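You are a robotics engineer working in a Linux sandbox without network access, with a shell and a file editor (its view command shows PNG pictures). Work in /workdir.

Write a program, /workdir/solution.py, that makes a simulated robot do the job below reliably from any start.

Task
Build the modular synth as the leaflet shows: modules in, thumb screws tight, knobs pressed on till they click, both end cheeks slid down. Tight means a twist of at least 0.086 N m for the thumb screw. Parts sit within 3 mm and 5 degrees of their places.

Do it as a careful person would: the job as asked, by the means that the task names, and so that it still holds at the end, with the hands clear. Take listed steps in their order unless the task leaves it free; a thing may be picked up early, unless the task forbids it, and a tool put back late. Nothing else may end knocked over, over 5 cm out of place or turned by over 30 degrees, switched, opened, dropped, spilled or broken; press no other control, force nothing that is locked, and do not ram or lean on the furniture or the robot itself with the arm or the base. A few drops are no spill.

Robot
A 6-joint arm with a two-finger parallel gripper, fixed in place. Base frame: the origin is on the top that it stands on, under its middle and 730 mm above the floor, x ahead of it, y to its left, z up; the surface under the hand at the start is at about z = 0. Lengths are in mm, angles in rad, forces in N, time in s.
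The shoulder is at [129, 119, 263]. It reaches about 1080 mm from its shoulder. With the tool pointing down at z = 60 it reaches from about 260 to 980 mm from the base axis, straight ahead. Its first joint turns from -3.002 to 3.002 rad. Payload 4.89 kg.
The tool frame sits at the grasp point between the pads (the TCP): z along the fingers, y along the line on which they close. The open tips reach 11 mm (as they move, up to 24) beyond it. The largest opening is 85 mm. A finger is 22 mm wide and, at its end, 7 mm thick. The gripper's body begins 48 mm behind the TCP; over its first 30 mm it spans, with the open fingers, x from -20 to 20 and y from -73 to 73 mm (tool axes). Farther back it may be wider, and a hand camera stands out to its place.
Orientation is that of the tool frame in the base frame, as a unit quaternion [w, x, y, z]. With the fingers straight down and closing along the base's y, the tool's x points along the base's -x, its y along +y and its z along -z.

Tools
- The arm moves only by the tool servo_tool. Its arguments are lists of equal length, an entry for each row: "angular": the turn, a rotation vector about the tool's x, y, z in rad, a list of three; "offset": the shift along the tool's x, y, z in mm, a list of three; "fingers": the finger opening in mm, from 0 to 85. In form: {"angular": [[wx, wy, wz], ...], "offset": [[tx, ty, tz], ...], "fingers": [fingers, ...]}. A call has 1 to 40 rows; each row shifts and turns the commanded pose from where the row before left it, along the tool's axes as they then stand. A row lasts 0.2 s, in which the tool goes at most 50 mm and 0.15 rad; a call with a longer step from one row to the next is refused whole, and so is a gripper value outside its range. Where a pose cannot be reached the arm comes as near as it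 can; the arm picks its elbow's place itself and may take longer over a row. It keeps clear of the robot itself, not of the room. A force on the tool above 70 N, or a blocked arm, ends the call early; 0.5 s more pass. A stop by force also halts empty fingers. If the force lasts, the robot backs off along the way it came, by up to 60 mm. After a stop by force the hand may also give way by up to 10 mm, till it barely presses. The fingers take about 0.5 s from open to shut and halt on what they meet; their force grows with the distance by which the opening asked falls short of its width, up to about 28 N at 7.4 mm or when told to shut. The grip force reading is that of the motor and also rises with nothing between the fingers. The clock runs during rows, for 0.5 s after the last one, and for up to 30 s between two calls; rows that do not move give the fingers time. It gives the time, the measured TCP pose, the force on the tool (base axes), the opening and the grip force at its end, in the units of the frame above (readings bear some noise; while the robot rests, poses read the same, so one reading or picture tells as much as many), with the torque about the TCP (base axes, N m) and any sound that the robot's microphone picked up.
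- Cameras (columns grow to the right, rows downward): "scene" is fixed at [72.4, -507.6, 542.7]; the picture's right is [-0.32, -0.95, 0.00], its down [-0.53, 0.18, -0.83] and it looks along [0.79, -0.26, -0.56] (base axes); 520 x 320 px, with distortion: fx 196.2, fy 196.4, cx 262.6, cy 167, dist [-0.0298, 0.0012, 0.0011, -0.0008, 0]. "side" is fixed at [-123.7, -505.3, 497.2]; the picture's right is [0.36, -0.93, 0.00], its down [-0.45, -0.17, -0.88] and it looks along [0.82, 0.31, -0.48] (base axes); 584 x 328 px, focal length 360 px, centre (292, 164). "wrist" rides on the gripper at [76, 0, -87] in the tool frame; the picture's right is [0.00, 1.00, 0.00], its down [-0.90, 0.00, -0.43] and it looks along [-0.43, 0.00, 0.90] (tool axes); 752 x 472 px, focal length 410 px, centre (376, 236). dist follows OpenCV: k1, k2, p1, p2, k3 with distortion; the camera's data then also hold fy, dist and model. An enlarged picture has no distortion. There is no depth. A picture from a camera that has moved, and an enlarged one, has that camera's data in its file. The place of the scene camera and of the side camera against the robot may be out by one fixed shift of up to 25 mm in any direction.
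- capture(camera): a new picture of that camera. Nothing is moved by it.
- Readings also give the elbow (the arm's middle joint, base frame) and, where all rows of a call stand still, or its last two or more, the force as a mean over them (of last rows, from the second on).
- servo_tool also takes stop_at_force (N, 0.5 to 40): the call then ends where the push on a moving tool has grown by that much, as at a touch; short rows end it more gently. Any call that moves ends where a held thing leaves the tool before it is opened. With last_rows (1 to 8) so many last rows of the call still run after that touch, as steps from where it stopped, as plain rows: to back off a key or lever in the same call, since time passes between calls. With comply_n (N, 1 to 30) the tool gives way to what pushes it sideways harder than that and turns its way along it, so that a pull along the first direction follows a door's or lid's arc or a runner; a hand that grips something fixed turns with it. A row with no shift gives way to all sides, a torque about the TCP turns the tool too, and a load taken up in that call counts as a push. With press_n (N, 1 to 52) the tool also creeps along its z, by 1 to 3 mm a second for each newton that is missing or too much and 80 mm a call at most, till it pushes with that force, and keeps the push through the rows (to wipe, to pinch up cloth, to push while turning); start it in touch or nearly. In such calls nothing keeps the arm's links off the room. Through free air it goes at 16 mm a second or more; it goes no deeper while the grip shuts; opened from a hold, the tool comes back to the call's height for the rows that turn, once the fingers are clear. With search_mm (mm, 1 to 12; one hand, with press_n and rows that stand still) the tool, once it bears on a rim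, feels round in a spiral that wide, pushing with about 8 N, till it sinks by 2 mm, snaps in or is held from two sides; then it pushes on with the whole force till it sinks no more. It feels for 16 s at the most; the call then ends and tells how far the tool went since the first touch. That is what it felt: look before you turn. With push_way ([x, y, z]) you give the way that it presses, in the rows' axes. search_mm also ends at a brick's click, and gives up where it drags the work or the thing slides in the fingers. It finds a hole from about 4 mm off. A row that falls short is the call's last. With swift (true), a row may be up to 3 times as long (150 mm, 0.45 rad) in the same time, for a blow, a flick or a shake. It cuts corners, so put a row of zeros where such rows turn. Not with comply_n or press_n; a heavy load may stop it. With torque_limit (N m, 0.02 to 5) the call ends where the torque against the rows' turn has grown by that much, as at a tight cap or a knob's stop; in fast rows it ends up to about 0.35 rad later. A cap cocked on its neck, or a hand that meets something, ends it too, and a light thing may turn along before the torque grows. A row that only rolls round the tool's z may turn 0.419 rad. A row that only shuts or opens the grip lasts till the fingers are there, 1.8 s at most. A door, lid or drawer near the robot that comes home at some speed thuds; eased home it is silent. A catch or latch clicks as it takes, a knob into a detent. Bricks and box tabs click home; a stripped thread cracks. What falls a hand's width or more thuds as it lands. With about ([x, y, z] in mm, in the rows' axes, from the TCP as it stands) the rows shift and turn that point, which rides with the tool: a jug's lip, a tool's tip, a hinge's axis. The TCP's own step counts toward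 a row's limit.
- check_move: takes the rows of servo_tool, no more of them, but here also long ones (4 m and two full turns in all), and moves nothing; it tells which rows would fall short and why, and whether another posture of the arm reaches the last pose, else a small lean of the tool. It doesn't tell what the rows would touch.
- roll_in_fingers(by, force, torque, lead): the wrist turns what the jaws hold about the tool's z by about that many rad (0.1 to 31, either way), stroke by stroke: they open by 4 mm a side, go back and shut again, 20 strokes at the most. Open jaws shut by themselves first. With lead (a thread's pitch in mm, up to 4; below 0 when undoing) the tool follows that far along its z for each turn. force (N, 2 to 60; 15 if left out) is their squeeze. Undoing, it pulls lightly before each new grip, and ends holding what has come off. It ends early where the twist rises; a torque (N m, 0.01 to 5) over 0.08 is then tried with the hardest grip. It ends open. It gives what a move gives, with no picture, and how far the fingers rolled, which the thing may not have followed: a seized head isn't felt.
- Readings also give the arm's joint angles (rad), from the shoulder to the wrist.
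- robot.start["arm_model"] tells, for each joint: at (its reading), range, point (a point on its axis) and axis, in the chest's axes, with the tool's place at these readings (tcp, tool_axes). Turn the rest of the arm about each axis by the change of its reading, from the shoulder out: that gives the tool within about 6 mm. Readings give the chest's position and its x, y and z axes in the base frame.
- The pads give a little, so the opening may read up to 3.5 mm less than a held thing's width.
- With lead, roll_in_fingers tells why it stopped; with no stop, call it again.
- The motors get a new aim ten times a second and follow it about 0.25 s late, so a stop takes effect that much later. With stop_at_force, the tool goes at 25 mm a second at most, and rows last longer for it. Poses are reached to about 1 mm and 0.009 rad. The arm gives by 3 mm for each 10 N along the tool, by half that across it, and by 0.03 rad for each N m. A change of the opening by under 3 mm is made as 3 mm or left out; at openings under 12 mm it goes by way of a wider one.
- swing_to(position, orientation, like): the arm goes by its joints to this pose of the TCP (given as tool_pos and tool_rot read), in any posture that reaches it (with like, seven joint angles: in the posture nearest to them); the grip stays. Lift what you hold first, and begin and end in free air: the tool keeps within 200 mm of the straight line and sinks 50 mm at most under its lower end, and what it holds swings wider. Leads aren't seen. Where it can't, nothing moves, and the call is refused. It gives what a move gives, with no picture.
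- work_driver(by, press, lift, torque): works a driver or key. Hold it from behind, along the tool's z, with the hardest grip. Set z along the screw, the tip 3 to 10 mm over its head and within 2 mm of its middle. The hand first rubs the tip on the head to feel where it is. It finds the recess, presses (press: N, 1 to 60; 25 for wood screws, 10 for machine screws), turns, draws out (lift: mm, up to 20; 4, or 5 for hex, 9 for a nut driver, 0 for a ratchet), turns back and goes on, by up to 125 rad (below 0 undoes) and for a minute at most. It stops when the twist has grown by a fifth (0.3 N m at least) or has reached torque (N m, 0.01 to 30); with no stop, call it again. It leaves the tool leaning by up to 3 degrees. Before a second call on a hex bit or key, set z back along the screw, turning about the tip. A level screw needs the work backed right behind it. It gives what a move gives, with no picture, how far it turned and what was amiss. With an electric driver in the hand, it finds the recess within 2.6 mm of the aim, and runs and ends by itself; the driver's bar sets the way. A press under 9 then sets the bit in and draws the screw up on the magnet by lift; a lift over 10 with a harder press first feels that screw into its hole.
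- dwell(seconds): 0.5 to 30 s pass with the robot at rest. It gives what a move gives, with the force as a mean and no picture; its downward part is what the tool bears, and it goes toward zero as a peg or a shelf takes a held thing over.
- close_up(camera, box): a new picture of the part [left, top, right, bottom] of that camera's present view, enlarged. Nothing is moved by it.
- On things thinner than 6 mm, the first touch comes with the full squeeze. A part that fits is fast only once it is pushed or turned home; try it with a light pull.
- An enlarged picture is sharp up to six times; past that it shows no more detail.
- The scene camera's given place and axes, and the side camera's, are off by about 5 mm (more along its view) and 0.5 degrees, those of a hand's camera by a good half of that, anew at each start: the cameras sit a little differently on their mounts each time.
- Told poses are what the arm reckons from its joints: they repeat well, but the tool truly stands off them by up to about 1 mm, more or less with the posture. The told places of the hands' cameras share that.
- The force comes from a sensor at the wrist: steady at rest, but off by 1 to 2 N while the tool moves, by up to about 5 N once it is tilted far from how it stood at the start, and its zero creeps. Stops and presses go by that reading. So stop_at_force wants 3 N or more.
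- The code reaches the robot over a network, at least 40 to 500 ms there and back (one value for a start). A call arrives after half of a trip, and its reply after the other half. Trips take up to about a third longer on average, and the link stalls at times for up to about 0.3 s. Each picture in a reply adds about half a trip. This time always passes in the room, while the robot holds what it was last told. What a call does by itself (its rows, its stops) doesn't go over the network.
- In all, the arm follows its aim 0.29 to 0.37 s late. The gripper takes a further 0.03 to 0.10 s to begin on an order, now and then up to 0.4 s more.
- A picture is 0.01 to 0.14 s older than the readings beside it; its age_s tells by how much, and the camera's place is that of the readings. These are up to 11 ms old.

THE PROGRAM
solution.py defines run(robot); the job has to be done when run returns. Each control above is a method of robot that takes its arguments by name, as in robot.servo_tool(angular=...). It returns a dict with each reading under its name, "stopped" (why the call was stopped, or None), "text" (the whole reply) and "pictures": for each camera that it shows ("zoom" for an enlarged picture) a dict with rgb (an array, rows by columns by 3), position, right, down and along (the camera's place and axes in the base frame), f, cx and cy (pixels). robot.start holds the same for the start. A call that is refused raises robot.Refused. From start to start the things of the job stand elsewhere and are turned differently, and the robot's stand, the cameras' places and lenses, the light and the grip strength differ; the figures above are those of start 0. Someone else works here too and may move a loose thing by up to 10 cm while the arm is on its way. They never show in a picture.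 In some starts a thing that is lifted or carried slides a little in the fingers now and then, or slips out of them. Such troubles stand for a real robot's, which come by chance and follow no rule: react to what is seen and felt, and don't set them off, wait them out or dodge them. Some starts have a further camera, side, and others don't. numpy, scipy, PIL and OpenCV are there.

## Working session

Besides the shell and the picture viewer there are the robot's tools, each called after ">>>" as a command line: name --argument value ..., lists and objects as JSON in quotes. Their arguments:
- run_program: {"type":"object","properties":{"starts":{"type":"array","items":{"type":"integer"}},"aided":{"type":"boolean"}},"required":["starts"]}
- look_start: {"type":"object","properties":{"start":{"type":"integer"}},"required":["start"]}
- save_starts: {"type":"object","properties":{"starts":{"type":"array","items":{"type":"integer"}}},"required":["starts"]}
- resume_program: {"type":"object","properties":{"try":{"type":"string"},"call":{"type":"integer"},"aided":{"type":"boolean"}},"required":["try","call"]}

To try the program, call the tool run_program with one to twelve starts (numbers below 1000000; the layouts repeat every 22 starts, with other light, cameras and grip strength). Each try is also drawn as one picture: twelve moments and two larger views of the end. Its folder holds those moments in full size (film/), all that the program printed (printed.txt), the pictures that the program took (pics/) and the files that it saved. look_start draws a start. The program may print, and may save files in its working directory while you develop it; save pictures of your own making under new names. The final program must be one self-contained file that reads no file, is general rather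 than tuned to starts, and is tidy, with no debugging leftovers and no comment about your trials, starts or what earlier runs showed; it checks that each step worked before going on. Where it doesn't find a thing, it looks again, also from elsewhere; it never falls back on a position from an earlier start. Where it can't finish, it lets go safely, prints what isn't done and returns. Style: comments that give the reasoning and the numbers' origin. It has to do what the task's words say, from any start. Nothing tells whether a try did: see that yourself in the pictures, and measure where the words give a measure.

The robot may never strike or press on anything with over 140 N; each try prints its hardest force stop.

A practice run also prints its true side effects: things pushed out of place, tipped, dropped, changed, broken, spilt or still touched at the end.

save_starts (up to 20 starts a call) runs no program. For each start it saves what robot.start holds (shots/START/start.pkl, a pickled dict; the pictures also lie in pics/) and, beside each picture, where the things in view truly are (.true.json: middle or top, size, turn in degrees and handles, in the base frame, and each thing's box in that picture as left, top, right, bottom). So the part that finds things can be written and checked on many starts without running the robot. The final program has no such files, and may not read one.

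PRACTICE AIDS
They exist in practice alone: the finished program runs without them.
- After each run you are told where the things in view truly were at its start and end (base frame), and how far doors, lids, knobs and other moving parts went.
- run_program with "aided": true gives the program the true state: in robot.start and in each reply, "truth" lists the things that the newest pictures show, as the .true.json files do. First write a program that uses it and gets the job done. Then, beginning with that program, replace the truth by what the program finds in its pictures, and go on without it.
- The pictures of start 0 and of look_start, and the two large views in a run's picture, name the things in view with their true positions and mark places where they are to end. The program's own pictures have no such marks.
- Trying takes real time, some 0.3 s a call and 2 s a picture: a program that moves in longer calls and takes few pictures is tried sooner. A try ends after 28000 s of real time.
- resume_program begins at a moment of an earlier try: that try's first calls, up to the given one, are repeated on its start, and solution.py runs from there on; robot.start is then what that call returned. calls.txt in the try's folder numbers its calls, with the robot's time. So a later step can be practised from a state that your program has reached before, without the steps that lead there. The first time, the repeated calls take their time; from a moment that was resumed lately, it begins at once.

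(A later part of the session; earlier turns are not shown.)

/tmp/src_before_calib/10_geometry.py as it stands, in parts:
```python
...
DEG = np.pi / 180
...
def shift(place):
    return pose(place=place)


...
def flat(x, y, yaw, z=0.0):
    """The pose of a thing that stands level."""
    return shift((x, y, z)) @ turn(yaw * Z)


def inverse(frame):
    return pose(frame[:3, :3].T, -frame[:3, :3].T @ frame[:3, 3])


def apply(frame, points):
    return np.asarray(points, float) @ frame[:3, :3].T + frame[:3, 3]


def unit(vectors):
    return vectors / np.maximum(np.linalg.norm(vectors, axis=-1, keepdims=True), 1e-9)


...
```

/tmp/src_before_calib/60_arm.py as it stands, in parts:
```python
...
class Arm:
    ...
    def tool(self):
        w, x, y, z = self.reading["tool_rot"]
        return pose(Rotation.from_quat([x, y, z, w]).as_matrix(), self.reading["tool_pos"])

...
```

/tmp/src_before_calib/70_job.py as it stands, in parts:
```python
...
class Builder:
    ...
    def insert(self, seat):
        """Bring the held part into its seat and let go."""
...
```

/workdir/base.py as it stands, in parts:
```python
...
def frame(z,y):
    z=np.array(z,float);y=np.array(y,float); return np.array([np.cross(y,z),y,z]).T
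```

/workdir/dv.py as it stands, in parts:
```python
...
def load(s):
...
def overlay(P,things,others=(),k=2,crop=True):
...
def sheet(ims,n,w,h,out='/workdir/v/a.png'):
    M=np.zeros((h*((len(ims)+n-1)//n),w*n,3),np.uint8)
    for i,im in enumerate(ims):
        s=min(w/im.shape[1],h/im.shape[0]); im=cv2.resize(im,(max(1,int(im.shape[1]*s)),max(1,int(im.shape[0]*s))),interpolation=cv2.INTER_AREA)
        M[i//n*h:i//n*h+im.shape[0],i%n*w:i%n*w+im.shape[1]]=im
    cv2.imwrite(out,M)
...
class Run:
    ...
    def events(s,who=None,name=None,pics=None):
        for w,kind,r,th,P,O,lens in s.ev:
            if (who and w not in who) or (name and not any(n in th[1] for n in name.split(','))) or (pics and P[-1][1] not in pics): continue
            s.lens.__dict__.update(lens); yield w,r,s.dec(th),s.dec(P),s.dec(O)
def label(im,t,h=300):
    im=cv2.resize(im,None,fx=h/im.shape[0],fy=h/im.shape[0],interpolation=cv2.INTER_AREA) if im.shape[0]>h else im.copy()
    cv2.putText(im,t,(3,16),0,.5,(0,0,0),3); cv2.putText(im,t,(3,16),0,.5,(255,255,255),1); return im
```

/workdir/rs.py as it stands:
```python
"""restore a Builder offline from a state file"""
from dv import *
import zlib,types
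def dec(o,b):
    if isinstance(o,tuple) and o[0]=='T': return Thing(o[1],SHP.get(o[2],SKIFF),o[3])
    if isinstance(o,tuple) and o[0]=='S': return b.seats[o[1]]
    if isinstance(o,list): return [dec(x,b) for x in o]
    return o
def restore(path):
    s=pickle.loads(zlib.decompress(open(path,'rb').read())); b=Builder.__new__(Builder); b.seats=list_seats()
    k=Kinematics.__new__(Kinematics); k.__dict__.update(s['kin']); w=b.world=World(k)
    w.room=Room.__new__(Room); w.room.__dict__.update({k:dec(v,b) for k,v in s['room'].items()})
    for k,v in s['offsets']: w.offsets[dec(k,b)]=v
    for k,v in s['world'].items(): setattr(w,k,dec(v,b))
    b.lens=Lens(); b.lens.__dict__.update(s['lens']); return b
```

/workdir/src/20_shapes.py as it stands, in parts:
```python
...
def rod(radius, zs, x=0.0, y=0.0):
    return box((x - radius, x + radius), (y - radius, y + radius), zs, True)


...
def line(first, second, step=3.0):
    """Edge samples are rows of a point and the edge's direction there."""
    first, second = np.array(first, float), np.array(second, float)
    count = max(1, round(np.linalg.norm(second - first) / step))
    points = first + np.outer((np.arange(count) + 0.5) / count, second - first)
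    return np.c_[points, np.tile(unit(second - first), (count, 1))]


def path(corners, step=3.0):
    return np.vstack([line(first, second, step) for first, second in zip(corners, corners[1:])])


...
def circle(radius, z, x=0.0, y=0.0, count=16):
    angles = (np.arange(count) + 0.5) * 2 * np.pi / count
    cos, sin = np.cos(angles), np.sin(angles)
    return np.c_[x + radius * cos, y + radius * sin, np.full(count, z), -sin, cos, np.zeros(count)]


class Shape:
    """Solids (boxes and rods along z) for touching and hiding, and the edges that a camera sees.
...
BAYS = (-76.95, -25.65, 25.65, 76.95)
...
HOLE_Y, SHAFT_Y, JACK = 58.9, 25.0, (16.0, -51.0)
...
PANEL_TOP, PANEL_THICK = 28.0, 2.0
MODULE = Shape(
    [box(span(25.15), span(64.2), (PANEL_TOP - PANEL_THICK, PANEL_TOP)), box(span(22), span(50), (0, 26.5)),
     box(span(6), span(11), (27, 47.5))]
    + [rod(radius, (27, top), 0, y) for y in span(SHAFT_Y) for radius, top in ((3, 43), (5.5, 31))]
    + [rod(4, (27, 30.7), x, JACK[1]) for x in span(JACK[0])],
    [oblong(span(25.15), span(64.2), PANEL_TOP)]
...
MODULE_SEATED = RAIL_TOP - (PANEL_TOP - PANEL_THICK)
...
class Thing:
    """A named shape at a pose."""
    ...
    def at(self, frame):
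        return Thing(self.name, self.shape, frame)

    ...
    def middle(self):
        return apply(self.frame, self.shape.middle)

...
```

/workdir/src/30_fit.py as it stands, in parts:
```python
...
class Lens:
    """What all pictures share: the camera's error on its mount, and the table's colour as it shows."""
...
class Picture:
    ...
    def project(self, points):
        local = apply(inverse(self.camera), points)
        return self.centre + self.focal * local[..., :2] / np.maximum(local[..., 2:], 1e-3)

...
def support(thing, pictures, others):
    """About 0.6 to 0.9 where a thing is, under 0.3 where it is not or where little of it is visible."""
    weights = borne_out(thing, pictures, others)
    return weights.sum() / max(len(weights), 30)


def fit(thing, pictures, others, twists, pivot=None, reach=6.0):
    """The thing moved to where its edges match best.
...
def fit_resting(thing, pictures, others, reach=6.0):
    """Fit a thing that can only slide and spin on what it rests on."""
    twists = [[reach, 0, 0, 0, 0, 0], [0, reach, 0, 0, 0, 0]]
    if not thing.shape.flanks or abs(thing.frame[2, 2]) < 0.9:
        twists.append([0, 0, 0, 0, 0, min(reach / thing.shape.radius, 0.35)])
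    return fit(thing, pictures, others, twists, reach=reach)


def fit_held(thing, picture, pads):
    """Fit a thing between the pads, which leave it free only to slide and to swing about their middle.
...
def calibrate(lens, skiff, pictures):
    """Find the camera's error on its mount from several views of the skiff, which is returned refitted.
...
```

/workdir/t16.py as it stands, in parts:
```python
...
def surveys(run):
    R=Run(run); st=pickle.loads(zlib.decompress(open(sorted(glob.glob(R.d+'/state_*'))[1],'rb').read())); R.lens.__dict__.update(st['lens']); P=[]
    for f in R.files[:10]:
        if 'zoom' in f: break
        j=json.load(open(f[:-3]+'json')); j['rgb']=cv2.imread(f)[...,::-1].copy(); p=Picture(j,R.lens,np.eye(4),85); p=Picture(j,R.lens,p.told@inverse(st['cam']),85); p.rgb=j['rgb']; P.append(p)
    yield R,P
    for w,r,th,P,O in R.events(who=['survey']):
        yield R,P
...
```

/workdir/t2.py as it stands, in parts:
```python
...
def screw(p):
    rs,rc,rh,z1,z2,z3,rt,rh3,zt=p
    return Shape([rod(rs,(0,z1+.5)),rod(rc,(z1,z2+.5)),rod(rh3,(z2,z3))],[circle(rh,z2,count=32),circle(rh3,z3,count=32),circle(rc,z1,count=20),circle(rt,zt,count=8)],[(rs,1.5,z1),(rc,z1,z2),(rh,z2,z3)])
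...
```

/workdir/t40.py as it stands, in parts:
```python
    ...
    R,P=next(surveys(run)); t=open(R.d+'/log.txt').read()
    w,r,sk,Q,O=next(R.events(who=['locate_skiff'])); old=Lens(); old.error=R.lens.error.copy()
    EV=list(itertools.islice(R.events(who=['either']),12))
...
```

```bash
cd /workdir && cat runs/029_start61/pics/000_s*.json | tr -d ' \n' | cut -c1-900; echo; cat runs/029_start61/printed.txt | tail; cat > /tmp/t.py <<'E'
import sys; sys.path.insert(0,'/workdir')
from dv import *
R=Run('029_start61')
fs=glob.glob(R.d+'/pics/000_s*.png')+[R.d+'/film/07_1213s.png']+R.files[95:99]
sheet([cv2.imread(f) for f in fs],3,520,330)
E
./py /tmp/t.py
```

```text
{"position":[238.3,-500.0,536.7],"right":[-0.0021,-1.0,0.0],"down":[-0.7673,0.0016,-0.6413],"along":[0.6413,-0.0013,-0.7673],"f":196.2,"cx":262.6,"cy":167.0,"fy":196.4,"dist":[-0.0298,0.0012,0.0011,-0.0008,0],"model":"radial","age_s":0.02}{"position":[-263.5,-559.5,449.0],"right":[0.3911,-0.9204,0.0],"down":[-0.3834,-0.1629,-0.9091],"along":[0.8367,0.3555,-0.4166],"f":376.0,"cx":292.0,"cy":164.0,"age_s":0.019}

thumb screw of the envelope: the thumb screw of the envelope does not go in
thumb screw of the envelope: the screw left the fingers
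thumb screw of the envelope: a move was stopped: stopped in row 2: the arm was blocked (forearm on something outside); the commanded pose is now the measured one
thumb screw of the amplifier: the thumb screw of the amplifier does not go in
thumb screw of the amplifier: the thumb screw of the amplifier does not go in
thumb screw of the amplifier: the screw left the fingers
rear blue knob: the blue knob left the fingers
front white knob: the fingers closed to 0 mm on the white knob, not 19
The synth is built.
calls 902 pics 272 t 2540 real 4158 cpu 227 from 00:37
```

View /workdir/v/a.png

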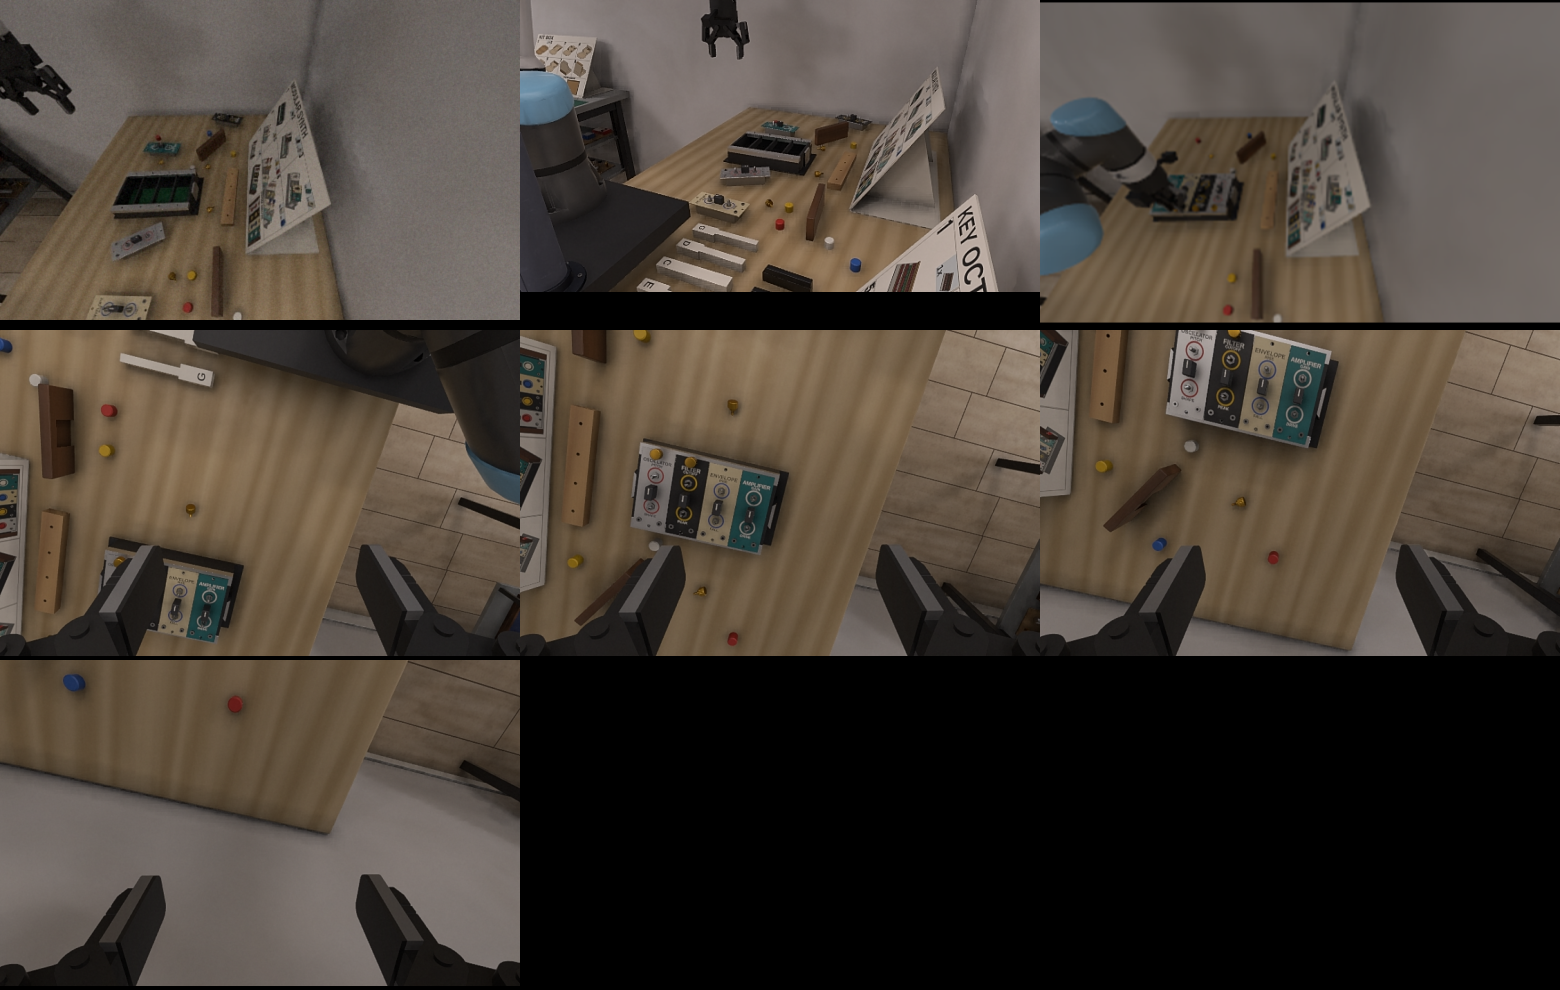

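```bash
cd /workdir && cat > t43.py <<'E'
from t16 import *
from rs import restore
run=sys.argv[1]; pics=[int(a) for a in sys.argv[2:]]
R,P=next(surveys(run)); w,r,sk,Q,O=next(R.events(who=['locate_skiff'])); old=Lens(); old.error=R.lens.error.copy()
L=Lens()
for q in Q+P: q.lens=L
s=calibrate(L,sk,Q); s=calibrate(L,s,Q+P)
refits=list(R.events(who=['refit'])); ims=[]
for w,r,th,P,O in R.events(who=['held'],pics=pics):
    p=P[0]; w2,r2,skf,P2,O2=[e for e in refits if e[3][0].index<p.index][-1]
    bay=min(BAYS,key=lambda x:np.linalg.norm(apply(skf.frame,(x,HOLE_Y,54))-th.frame[:3,3]))
    for lens in (old,L):
        p.lens=lens; P2[0].lens=lens
        k=fit(skf,P2,O2,[[4,0,0,0,0,0],[0,4,0,0,0,0],[0,0,0,0,0,.02]],apply(skf.frame,(bay,HOLE_Y,54)),reach=4)
        mods=[Thing('m',MODULE,k.frame@flat(x,0,0,MODULE_SEATED)) for x in BAYS]; module=mods[BAYS.index(bay)]; others=[m for m in mods if m is not module]+O2
        module=fit_resting(module,P2,others,1.5)
        _,scr=fit_held(th,p,apply(p.tool,18*Z)); tip=scr.frame[:3,3]
        pp=copy.copy(p); pp.blinds=p.blinds[:1]+[scr]
        sight,above=tip-p.eye,apply(inverse(module.frame),tip)[2]-PANEL_TOP
        guess=module.at(shift(above*sight/sight[2])@module.frame)
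        seen=fit(guess,[pp],others,[[2,0,0,0,0,0],[0,2,0,0,0,0]],reach=2)
        hole=apply(seen.frame,(0,HOLE_Y,PANEL_TOP))
        print(p.index,'elev',round(np.arcsin(-unit(sight)[2])/DEG),'above',round(above,2),'err',seen.middle-module.middle,'tip->hole',hole-tip,round(support(seen,[pp],others),2))
        ims.append(overlay(pp,[seen],others,k=1,crop=False))
sheet(ims,2,752,472)
E
./py t43.py 029_start61 67 69 72; grep -n 'hole \[\|thread\|-> True height' runs/029_start61/log.txt | grep -v measure_hole | awk '$2>330' | sed -e 's/  */ /g' | cut -c1-100 | head -12
```

```text
67 elev 10 above -0.7 err [ 1.02 -2.11 -0.7 ] tip->hole [ 0.91 -8.91 -0.01] 0.67
67 elev 10 above -0.54 err [ 1.69 -0.86 -0.54] tip->hole [ 1.27 -7.87 -0.01] 0.69
69 elev 10 above -0.62 err [ 1.11 -1.83 -0.62] tip->hole [ 1.24 -8.89 -0.01] 0.69
69 elev 10 above -0.49 err [ 1.79 -0.73 -0.49] tip->hole [ 1.73 -8.21 -0.01] 0.7
72 elev 10 above -0.6 err [ 1.01 -1.87 -0.6 ] tip->hole [ 0.74 -7.16 -0.01] 0.67
72 elev 10 above -0.44 err [ 1.61 -0.86 -0.44] tip->hole [ 1.25 -6.79 -0.01] 0.7
714: 358 p110 1128 thread thumb screw of the envelope (0, 0)
721: 361 p111 1133 hole [-2.5 -0.5 -0. ]
724: 363 p111 1137 -> True height 4.0
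785: 385 p117 1338 thread thumb screw of the amplifier (0, 0)
792: 388 p118 1344 hole [ 0.8 -2.9 -0.7]
797: 391 p118 1349 thread thumb screw of the amplifier (0, 0)
804: 394 p119 1352 hole [ 0.7 -2.9 -0.6]
809: 397 p119 1358 thread thumb screw of the amplifier (1, 0)
816: 400 p120 1362 hole [ 0.7 -2.8 -0.5]
821: 403 p120 1368 thread thumb screw of the amplifier (-1, 0)
828: 406 p121 1371 hole [ 0.8 -2.5 -0.7]
833: 409 p121 1376 thread thumb screw of the amplifier (0, 1)
```

View /workdir/v/a.png

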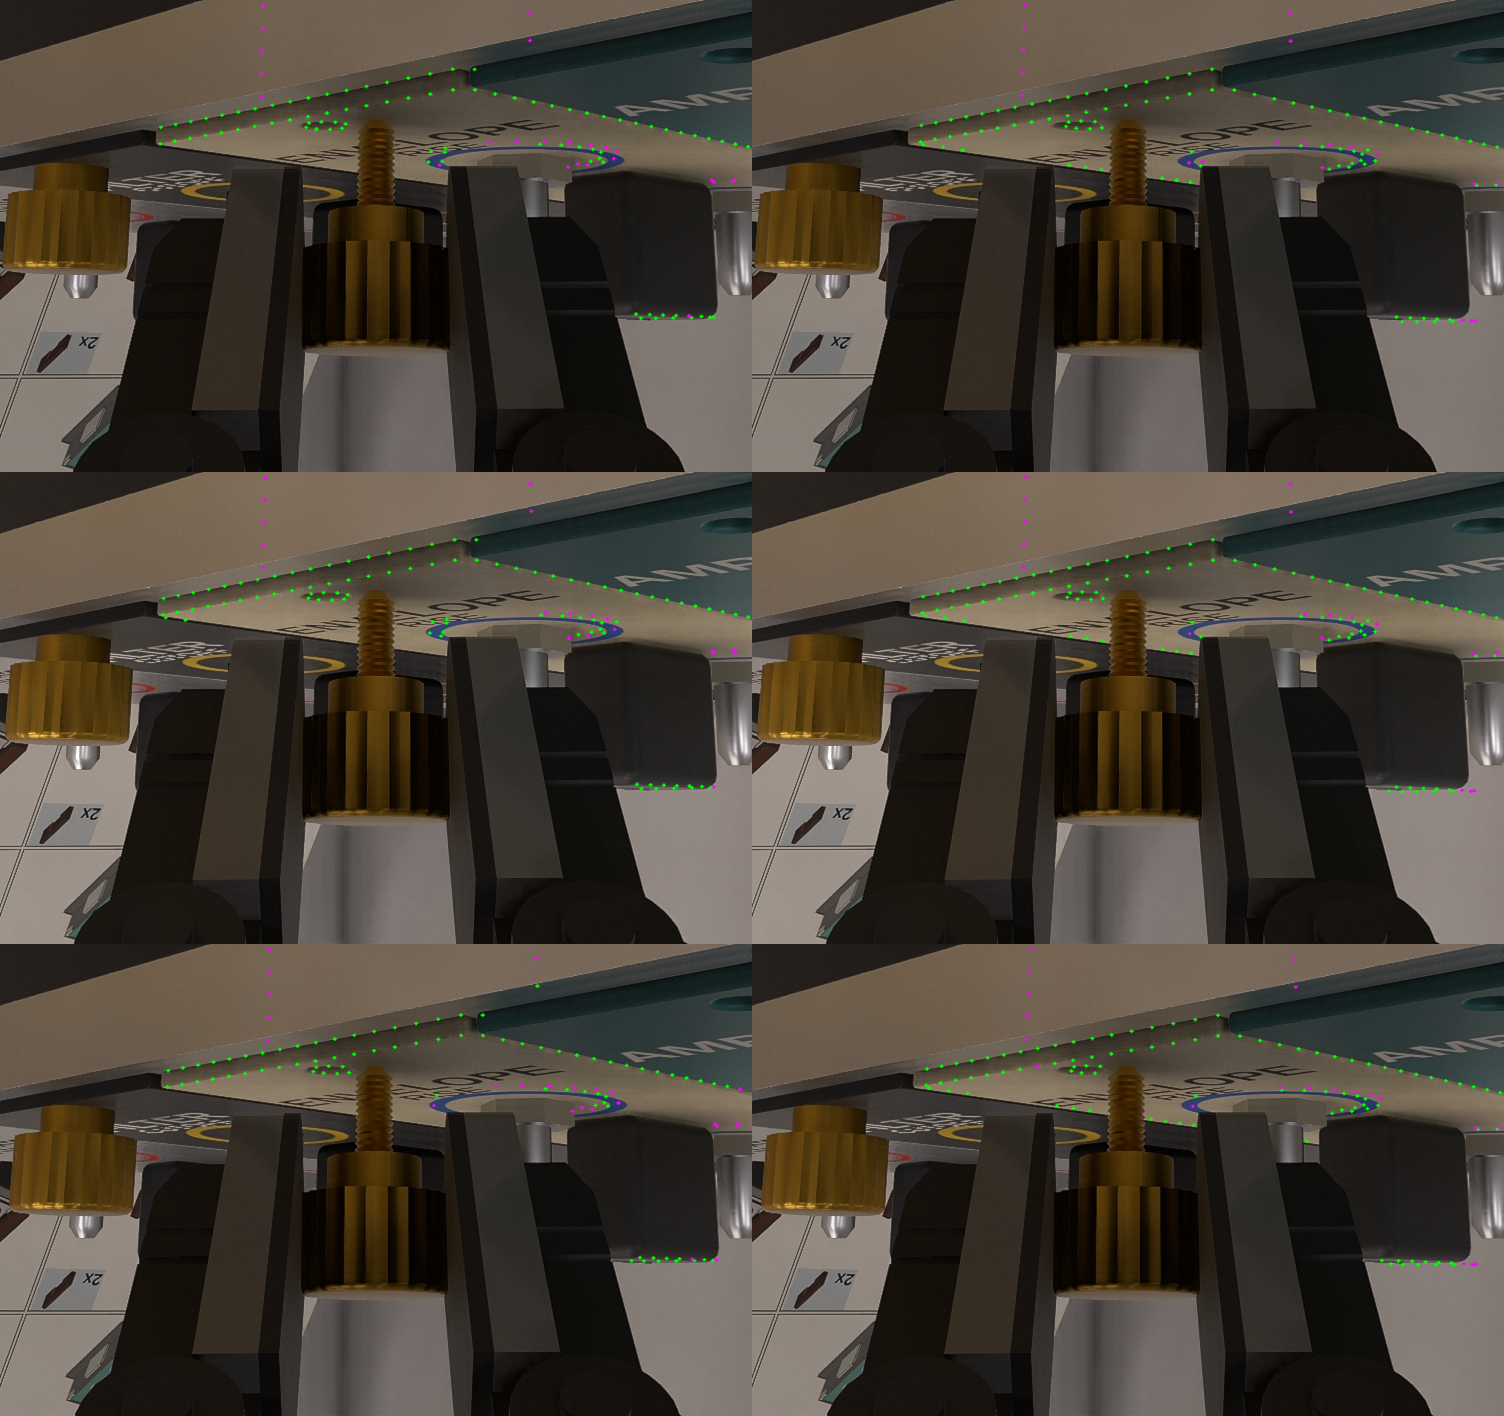

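```bash
cd /workdir && cat > /tmp/t.py <<'E'
import sys; sys.path.insert(0,'/workdir')
from dv import *
ims=[]
for run,pics in (('029_start61',[67,118,111]),('029_start63',None),('029_start57',None)):
  R=Run(run); n=0
  for w,r,th,P,O in R.events(who=['held'],name='screw',pics=pics):
    if th.middle[2]>70: continue
    p=P[0]; tip=th.frame[:3,3]; c=p.project(tip); print(run,p.index,c,p.focal/np.linalg.norm(tip-p.eye),np.arcsin(unit(p.eye-tip)[2])/DEG)
    im=overlay(p,[th],[],k=4,crop=False); x,y=(c*4).astype(int); ims.append(im[max(y-150,0):y+250,x-330:x+200]); n+=1
    if n==3: break
sheet(ims,3,530,400)
E
./py /tmp/t.py
```

```text
029_start61 67 [376.35 114.45] 9.429649356259636 10.212933001768059
029_start61 111 [374.56 110.62] 9.284647353106932 21.496547076617396
029_start61 118 [375.36 115.34] 9.376207397776021 10.08985557126662
029_start63 45 [381.69 115.36] 9.266637935897462 10.25390139579149
029_start63 64 [372.45 107.78] 9.271286500111044 22.704450719496403
029_start63 82 [376.87 114.4 ] 9.404668134381168 14.013761241733848
029_start57 45 [379.48 116.91] 9.2377193285294 22.52394512888993
029_start57 52 [372.39 114.  ] 9.389876760700627 21.785203042352723
029_start57 53 [373.13 115.25] 9.273528918910992 21.802747932775823
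```

View /workdir/v/a.png

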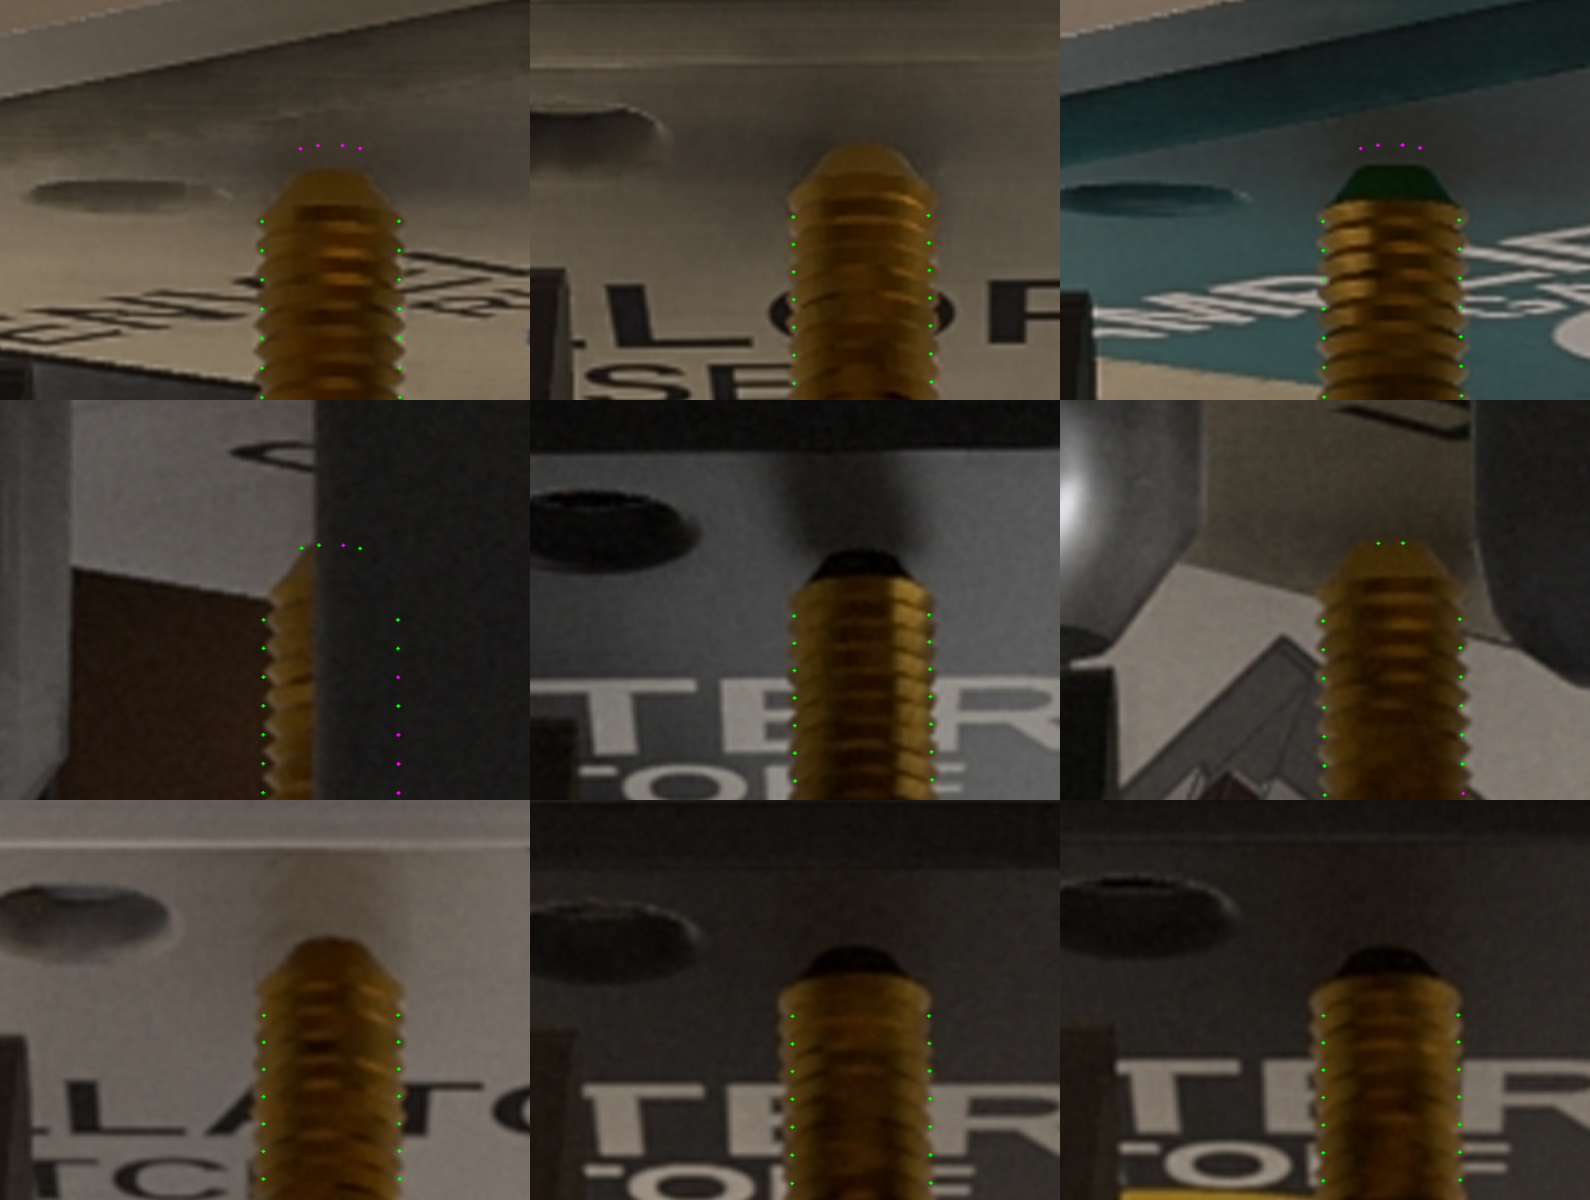

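```bash
cd /workdir && cat > t44.py <<'E'
from dv import *
import re
TIP = Shape([rod(0.85, (0, 1.1)), rod(1.8, (1, 10))], [circle(0.85, 0, count=20), circle(1.8, 1.05, count=28)], [(1.8, 1.5, 7)])
def fit_tip(screw,p,others):
    t=Thing('tip',TIP,screw.frame); across=unit(np.cross(screw.frame[:3,3]-p.eye,Z))
    f=fit(t,[p],others,[np.r_[0,0,.9,0,0,0],np.r_[.6*across,0,0,0]],reach=.9); return f,across
if __name__=='__main__':
  ims=[]
  for d in sys.argv[1:]:
    R=Run(d); t=open(R.d+'/log.txt').read()
    res={}
    for m in re.finditer(r'thread thumb screw of the (\w+) (\(.*?\))\n(?:(?! thread ).*\n)*? *\d+ p(\d+) .*hole (\[.*\])\n(?:.*\n){2,3}?.*-> (True|False) height (\S+)',t):
        res[int(m[3])]=(m[1][:3],m[2],m[5],m[6])
    for w,r,th,P,O in R.events(who=['held'],name='screw',pics=list(res) or [-1]):
        p=P[0]; k=res[p.index]
        if k[1]!='(0, 0)': continue
        f,across=fit_tip(th,p,[]); dd=f.frame[:3,3]-th.frame[:3,3]; el=np.arcsin(unit(p.eye-th.frame[:3,3])[2])
        print(d[-11:],p.index,*k,f'el {el/DEG:.0f} dz {dd[2]:.2f} across {dd@across:.2f} along {dd[2]/np.tan(el):.1f} sup {support(f,[p],[]):.2f}',flush=True)
        c=p.project(th.frame[:3,3]); im=overlay(p,[f],[],k=4,crop=False); x,y=(c*4).astype(int); ims.append(label(im[max(y-80,0):y+180,max(x-130,0):x+130],f'{d[-2:]} p{p.index} {k[2]}'))
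  pickle.dump(ims,open('/tmp/ims%s.pkl'%sys.argv[1][-11:],'wb'))
E
(./py t44.py runs/029_start* > /tmp/a.txt & ./py t44.py runs/027_start* runs/024_start* > /tmp/b.txt; wait); cat /tmp/a.txt /tmp/b.txt > /tmp/c.txt; grep -c True /tmp/c.txt; grep False /tmp/c.txt; awk '/True/{print $9, $15}' /tmp/c.txt | sort -n | awk '{k=($1<16)?"flat":($1<30?"mid":"steep"); n[k]++; s[k]+=$2; q[k]+=$2*$2} END{for(k in n) print k,n[k],s[k]/n[k],sqrt(q[k]/n[k]-(s[k]/n[k])^2)}'
```

```text
118
029_start57 52 fil (0, 0) False 15.1 el 22 dz 0.28 across 0.07 along 0.7 sup 0.85
029_start57 53 fil (0, 0) False 16.2 el 22 dz 0.31 across -0.01 along 0.8 sup 0.84
029_start57 76 amp (0, 0) False 15.1 el 22 dz 0.23 across 0.03 along 0.6 sup 0.85
029_start58 60 osc (0, 0) False 14.7 el 22 dz 0.83 across 0.03 along 2.1 sup 0.83
029_start58 61 osc (0, 0) False 14.6 el 21 dz 0.15 across 0.05 along 0.4 sup 0.81
029_start58 87 amp (0, 0) False 14.6 el 14 dz 0.84 across 0.03 along 3.3 sup 0.85
029_start61 63 env (0, 0) False 14.7 el 10 dz 0.42 across 0.08 along 2.4 sup 0.84
029_start61 64 env (0, 0) False 14.2 el 10 dz 0.57 across -0.02 along 3.1 sup 0.84
029_start61 118 amp (0, 0) False 13.8 el 10 dz 0.48 across 0.01 along 2.7 sup 0.87
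029_start61 119 amp (0, 0) False 14.2 el 10 dz 0.36 across 0.03 along 2.1 sup 0.87
029_start61 141 amp (0, 0) False 14.2 el 11 dz 0.42 across -0.02 along 2.3 sup 0.87
029_start61 142 amp (0, 0) False 14.1 el 11 dz 0.39 across -0.00 along 2.0 sup 0.87
029_start63 82 env (0, 0) False 13.7 el 14 dz 0.83 across -0.01 along 3.3 sup 0.84
029_start63 83 env (0, 0) False 14.1 el 14 dz -0.04 across 0.02 along -0.2 sup 0.54
029_start65 54 osc (0, 0) False 13.4 el 55 dz 0.91 across -0.41 along 0.6 sup 0.75
029_start65 55 osc (0, 0) False 14.0 el 55 dz 0.91 across -0.09 along 0.6 sup 0.78
029_start67 70 amp (0, 0) False 14.9 el 17 dz -0.05 across 0.03 along -0.2 sup 0.81
027_start46 51 fil (0, 0) False 13.9 el 15 dz -0.27 across 0.04 along -1.0 sup 0.84
027_start46 52 fil (0, 0) False 14.5 el 16 dz 0.46 across -0.01 along 1.6 sup 0.83
027_start46 72 amp (0, 0) False 15.7 el 23 dz 0.28 across -0.02 along 0.7 sup 0.82
027_start51 67 amp (0, 0) False 14.6 el 10 dz 0.16 across -0.05 along 0.9 sup 0.87
027_start51 68 amp (0, 0) False 14.7 el 10 dz 0.15 across -0.04 along 0.8 sup 0.87
027_start52 43 osc (0, 0) False 14.0 el 25 dz 0.40 across 0.17 along 0.9 sup 0.82
027_start52 53 fil (0, 0) False 13.5 el 66 dz 0.34 across -0.06 along 0.1 sup 0.80
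027_start52 54 fil (0, 0) False 13.9 el 66 dz -0.13 across -0.05 along -0.1 sup 0.82
027_start52 65 env (0, 0) False 13.9 el 68 dz 0.74 across 0.20 along 0.3 sup 0.64
027_start52 66 env (0, 0) False 13.6 el 67 dz 0.65 across 0.21 along 0.3 sup 0.64
027_start53 107 amp (0, 0) False 14.8 el 24 dz -0.01 across 0.01 along -0.0 sup 0.82
027_start54 63 fil (0, 0) False 13.1 el 71 dz 0.26 across -0.13 along 0.1 sup 0.49
027_start54 64 fil (0, 0) False 13.6 el 67 dz -1.52 across -0.13 along -0.6 sup 0.56
027_start54 85 amp (0, 0) False 13.7 el 69 dz -0.87 across 0.08 along -0.3 sup 0.53
027_start54 86 amp (0, 0) False 13.9 el 68 dz -0.89 across 0.15 along -0.4 sup 0.51
027_start54 107 amp (0, 0) False 14.3 el 23 dz -0.17 across 0.07 along -0.4 sup 0.84
027_start55 80 amp (0, 0) False 14.9 el 22 dz 0.25 across -0.01 along 0.6 sup 0.83
024_start27 64 fil (0, 0) False 15.1 el 14 dz 0.15 across -0.03 along 0.6 sup 0.85
024_start27 65 fil (0, 0) False 14.9 el 14 dz 0.19 across 0.02 along 0.8 sup 0.85
024_start28 88 env (0, 0) False 14.6 el 15 dz 0.83 across -0.05 along 3.0 sup 0.86
024_start35 70 amp (0, 0) False 14.8 el 16 dz 0.27 across -0.02 along 1.0 sup 0.84
024_start36 45 osc (0, 0) False 14.2 el 69 dz 1.01 across 0.46 along 0.4 sup 0.57
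024_start36 62 env (0, 0) False 14.5 el 15 dz 0.13 across -0.05 along 0.5 sup 0.80
024_start36 72 amp (0, 0) False 15.6 el 23 dz 0.17 across -0.06 along 0.4 sup 0.83
024_start36 73 amp (0, 0) False 15.3 el 22 dz 0.24 across -0.03 along 0.6 sup 0.83
024_start37 128 amp (0, 0) False 14.5 el 24 dz -0.13 across 0.84 along -0.3 sup 0.82
024_start37 129 amp (0, 0) False 14.6 el 24 dz 0.47 across 0.20 along 1.0 sup 0.84
024_start41 44 osc (0, 0) False 11.4 el 68 dz -0.58 across -0.31 along -0.2 sup 0.61
024_start41 45 osc (0, 0) False 10.6 el 68 dz -0.46 across -0.23 along -0.2 sup 0.59
024_start41 81 env (0, 0) False 15.6 el 23 dz 0.72 across -0.01 along 1.7 sup 0.83
flat 19 0.947368 1.60963
mid 86 0.59186 0.683394
steep 13 0.0307692 0.216207
```

```bash
cd /workdir && cat > t45.py <<'E'
from t44 import *
rows=[]
V=lambda s:np.array([float(v) for v in s.replace(',',' ').split()])
for d in sys.argv[1:]:
    R=Run(d); L=open(R.d+'/log.txt').read().splitlines(); res={}; seat=None
    for i,l in enumerate(L):
        m=re.search(r'seat <screw \[(.*?)\]',l)
        if m: seat=V(m[1])
        m=re.search(r'p(\d+) .* hole \[(.*?)\]',l)
        if m:
            nxt='\n'.join(L[i+1:i+6]); t=re.search(r'f6.0 -> \[(.*?)\]',nxt); o=re.search(r'-> (True|False) height (\S+)',nxt)
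            t0=re.search(r'n\d+ f -> \[(.*?)\]',nxt)
            if t and o: res[int(m[1])]=(seat+V(m[2]),V(t0[1]),V(t[1]),o[1]=='True')
    for w,r,th,P,O in R.events(who=['held'],name='screw',pics=list(res) or [-1]):
        p=P[0]; hole,t0,end,ok=res[p.index]; tip=th.frame[:3,3]; el=np.arcsin(unit(p.eye-tip)[2])
        if el>35*DEG: continue
        f,across=fit_tip(th,p,[]); dd=f.frame[:3,3]-tip; s=unit((tip-p.eye)*(1,1,0))
        r0=tip+(t0-p.tool[:3,3])-hole
        rows.append((ok,el/DEG,r0@s,r0@across,dd[2]/np.tan(el),dd@across,support(f,[p],[]),end[2]-p.tool[2,3]))
np.save('/tmp/rows%s.npy'%sys.argv[1][-11:],rows)
E
(./py t45.py runs/029_start* runs/023_start?  & ./py t45.py runs/027_start* runs/024_start*; wait); cat > /tmp/t.py <<'E'
import numpy as np,glob,cv2,pickle,sys
sys.path.insert(0,'/workdir')
A=np.vstack([np.load(f) for f in glob.glob('/tmp/rows*.npy')]); print(len(A))
im=np.full((500,1500,3),255,np.uint8)
for k in range(2):
    cv2.circle(im,(375+750*k,250),70,(200,200,200)); cv2.line(im,(375+750*k,0),(375+750*k,500),(200,200,200)); 
    for ok,el,a,c,da,dc,s,dep in A:
        x,y=(a+k*da,c+k*dc); cv2.circle(im,(int(375+750*k+70*x),int(250+70*y)),4 if el>17 else 6,(0,160,0) if ok else (255,0,0) if dep<-1 else (0,0,255),-1 if el>17 else 1)
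cv2.imwrite('/workdir/v/a.png',im)
E
./py /tmp/t.py
```

```text
285
```

View /workdir/v/a.png

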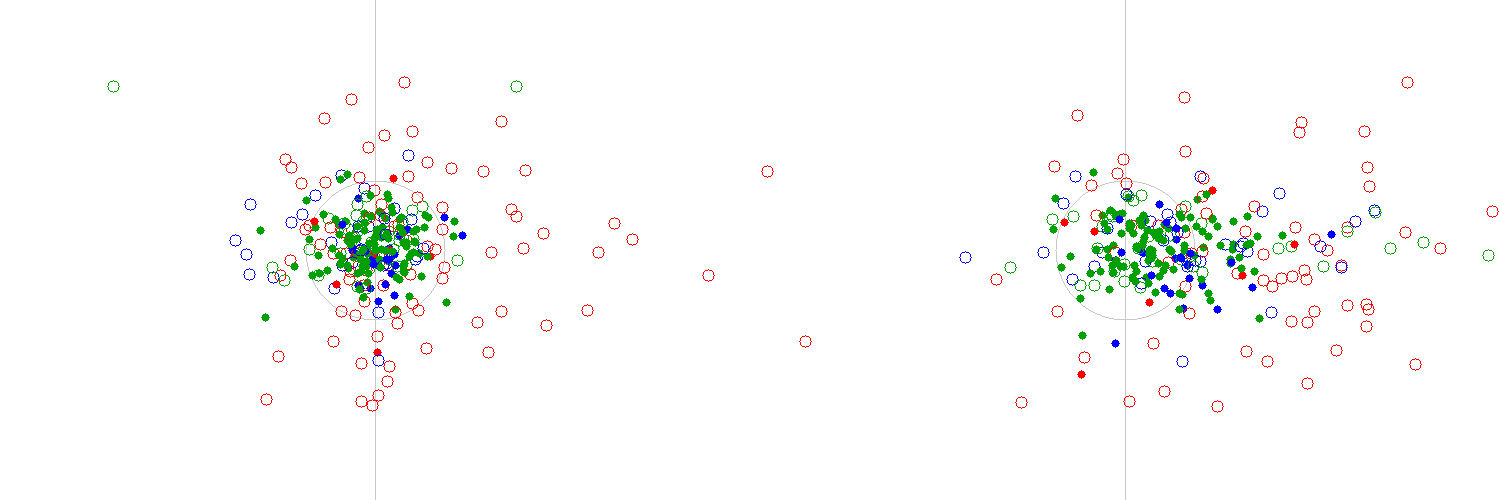

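```bash
cd /workdir && awk '/True/ && ($15>1.6 || $15<-0.9)' /tmp/c.txt; cat > /tmp/t.py <<'E'
import sys; sys.path.insert(0,'/workdir')
from t44 import *
ims=[]
for l in open('/tmp/c.txt'):
    f=l.split()
    if float(f[14])>1.9:
        R=Run(f[0])
        for w,r,th,P,O in R.events(who=['held'],name='screw',pics=[int(f[1])]):
            p=P[0]; g,_=fit_tip(th,p,[]); c=p.project(th.frame[:3,3]); im=overlay(p,[g],[],k=4,crop=False); x,y=(c*4).astype(int); ims.append(label(im[max(y-60,0):y+180,max(x-330,0):x+130],f'{f[0][-2:]} p{p.index} {f[5]} dz {f[10]}'))
sheet(ims,4,400,210)
E
./py /tmp/t.py
```

```text
029_start63 105 env (0, 0) True 4.8 el 14 dz 0.97 across 0.04 along 3.9 sup 0.70
029_start67 54 fil (0, 0) True 4.6 el 16 dz 0.88 across 0.03 along 3.0 sup 0.84
029_start67 71 amp (0, 0) True 4.7 el 16 dz 0.88 across -0.01 along 3.0 sup 0.83
027_start51 51 fil (0, 0) True 4.3 el 15 dz 1.50 across 0.01 along 5.7 sup 0.79
027_start55 62 fil (0, 0) True 3.8 el 22 dz 0.67 across -0.01 along 1.7 sup 0.87
024_start35 54 fil (0, 0) True 3.9 el 22 dz 0.71 across 0.05 along 1.8 sup 0.82
024_start40 102 env (0, 0) True 4.5 el 24 dz 0.84 across -0.08 along 1.9 sup 0.82
024_start41 74 fil (0, 0) True 5.8 el 15 dz 1.04 across -0.03 along 3.9 sup 0.85
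024_start42 43 osc (0, 0) True 3.8 el 23 dz 0.78 across -0.09 along 1.8 sup 0.82
```

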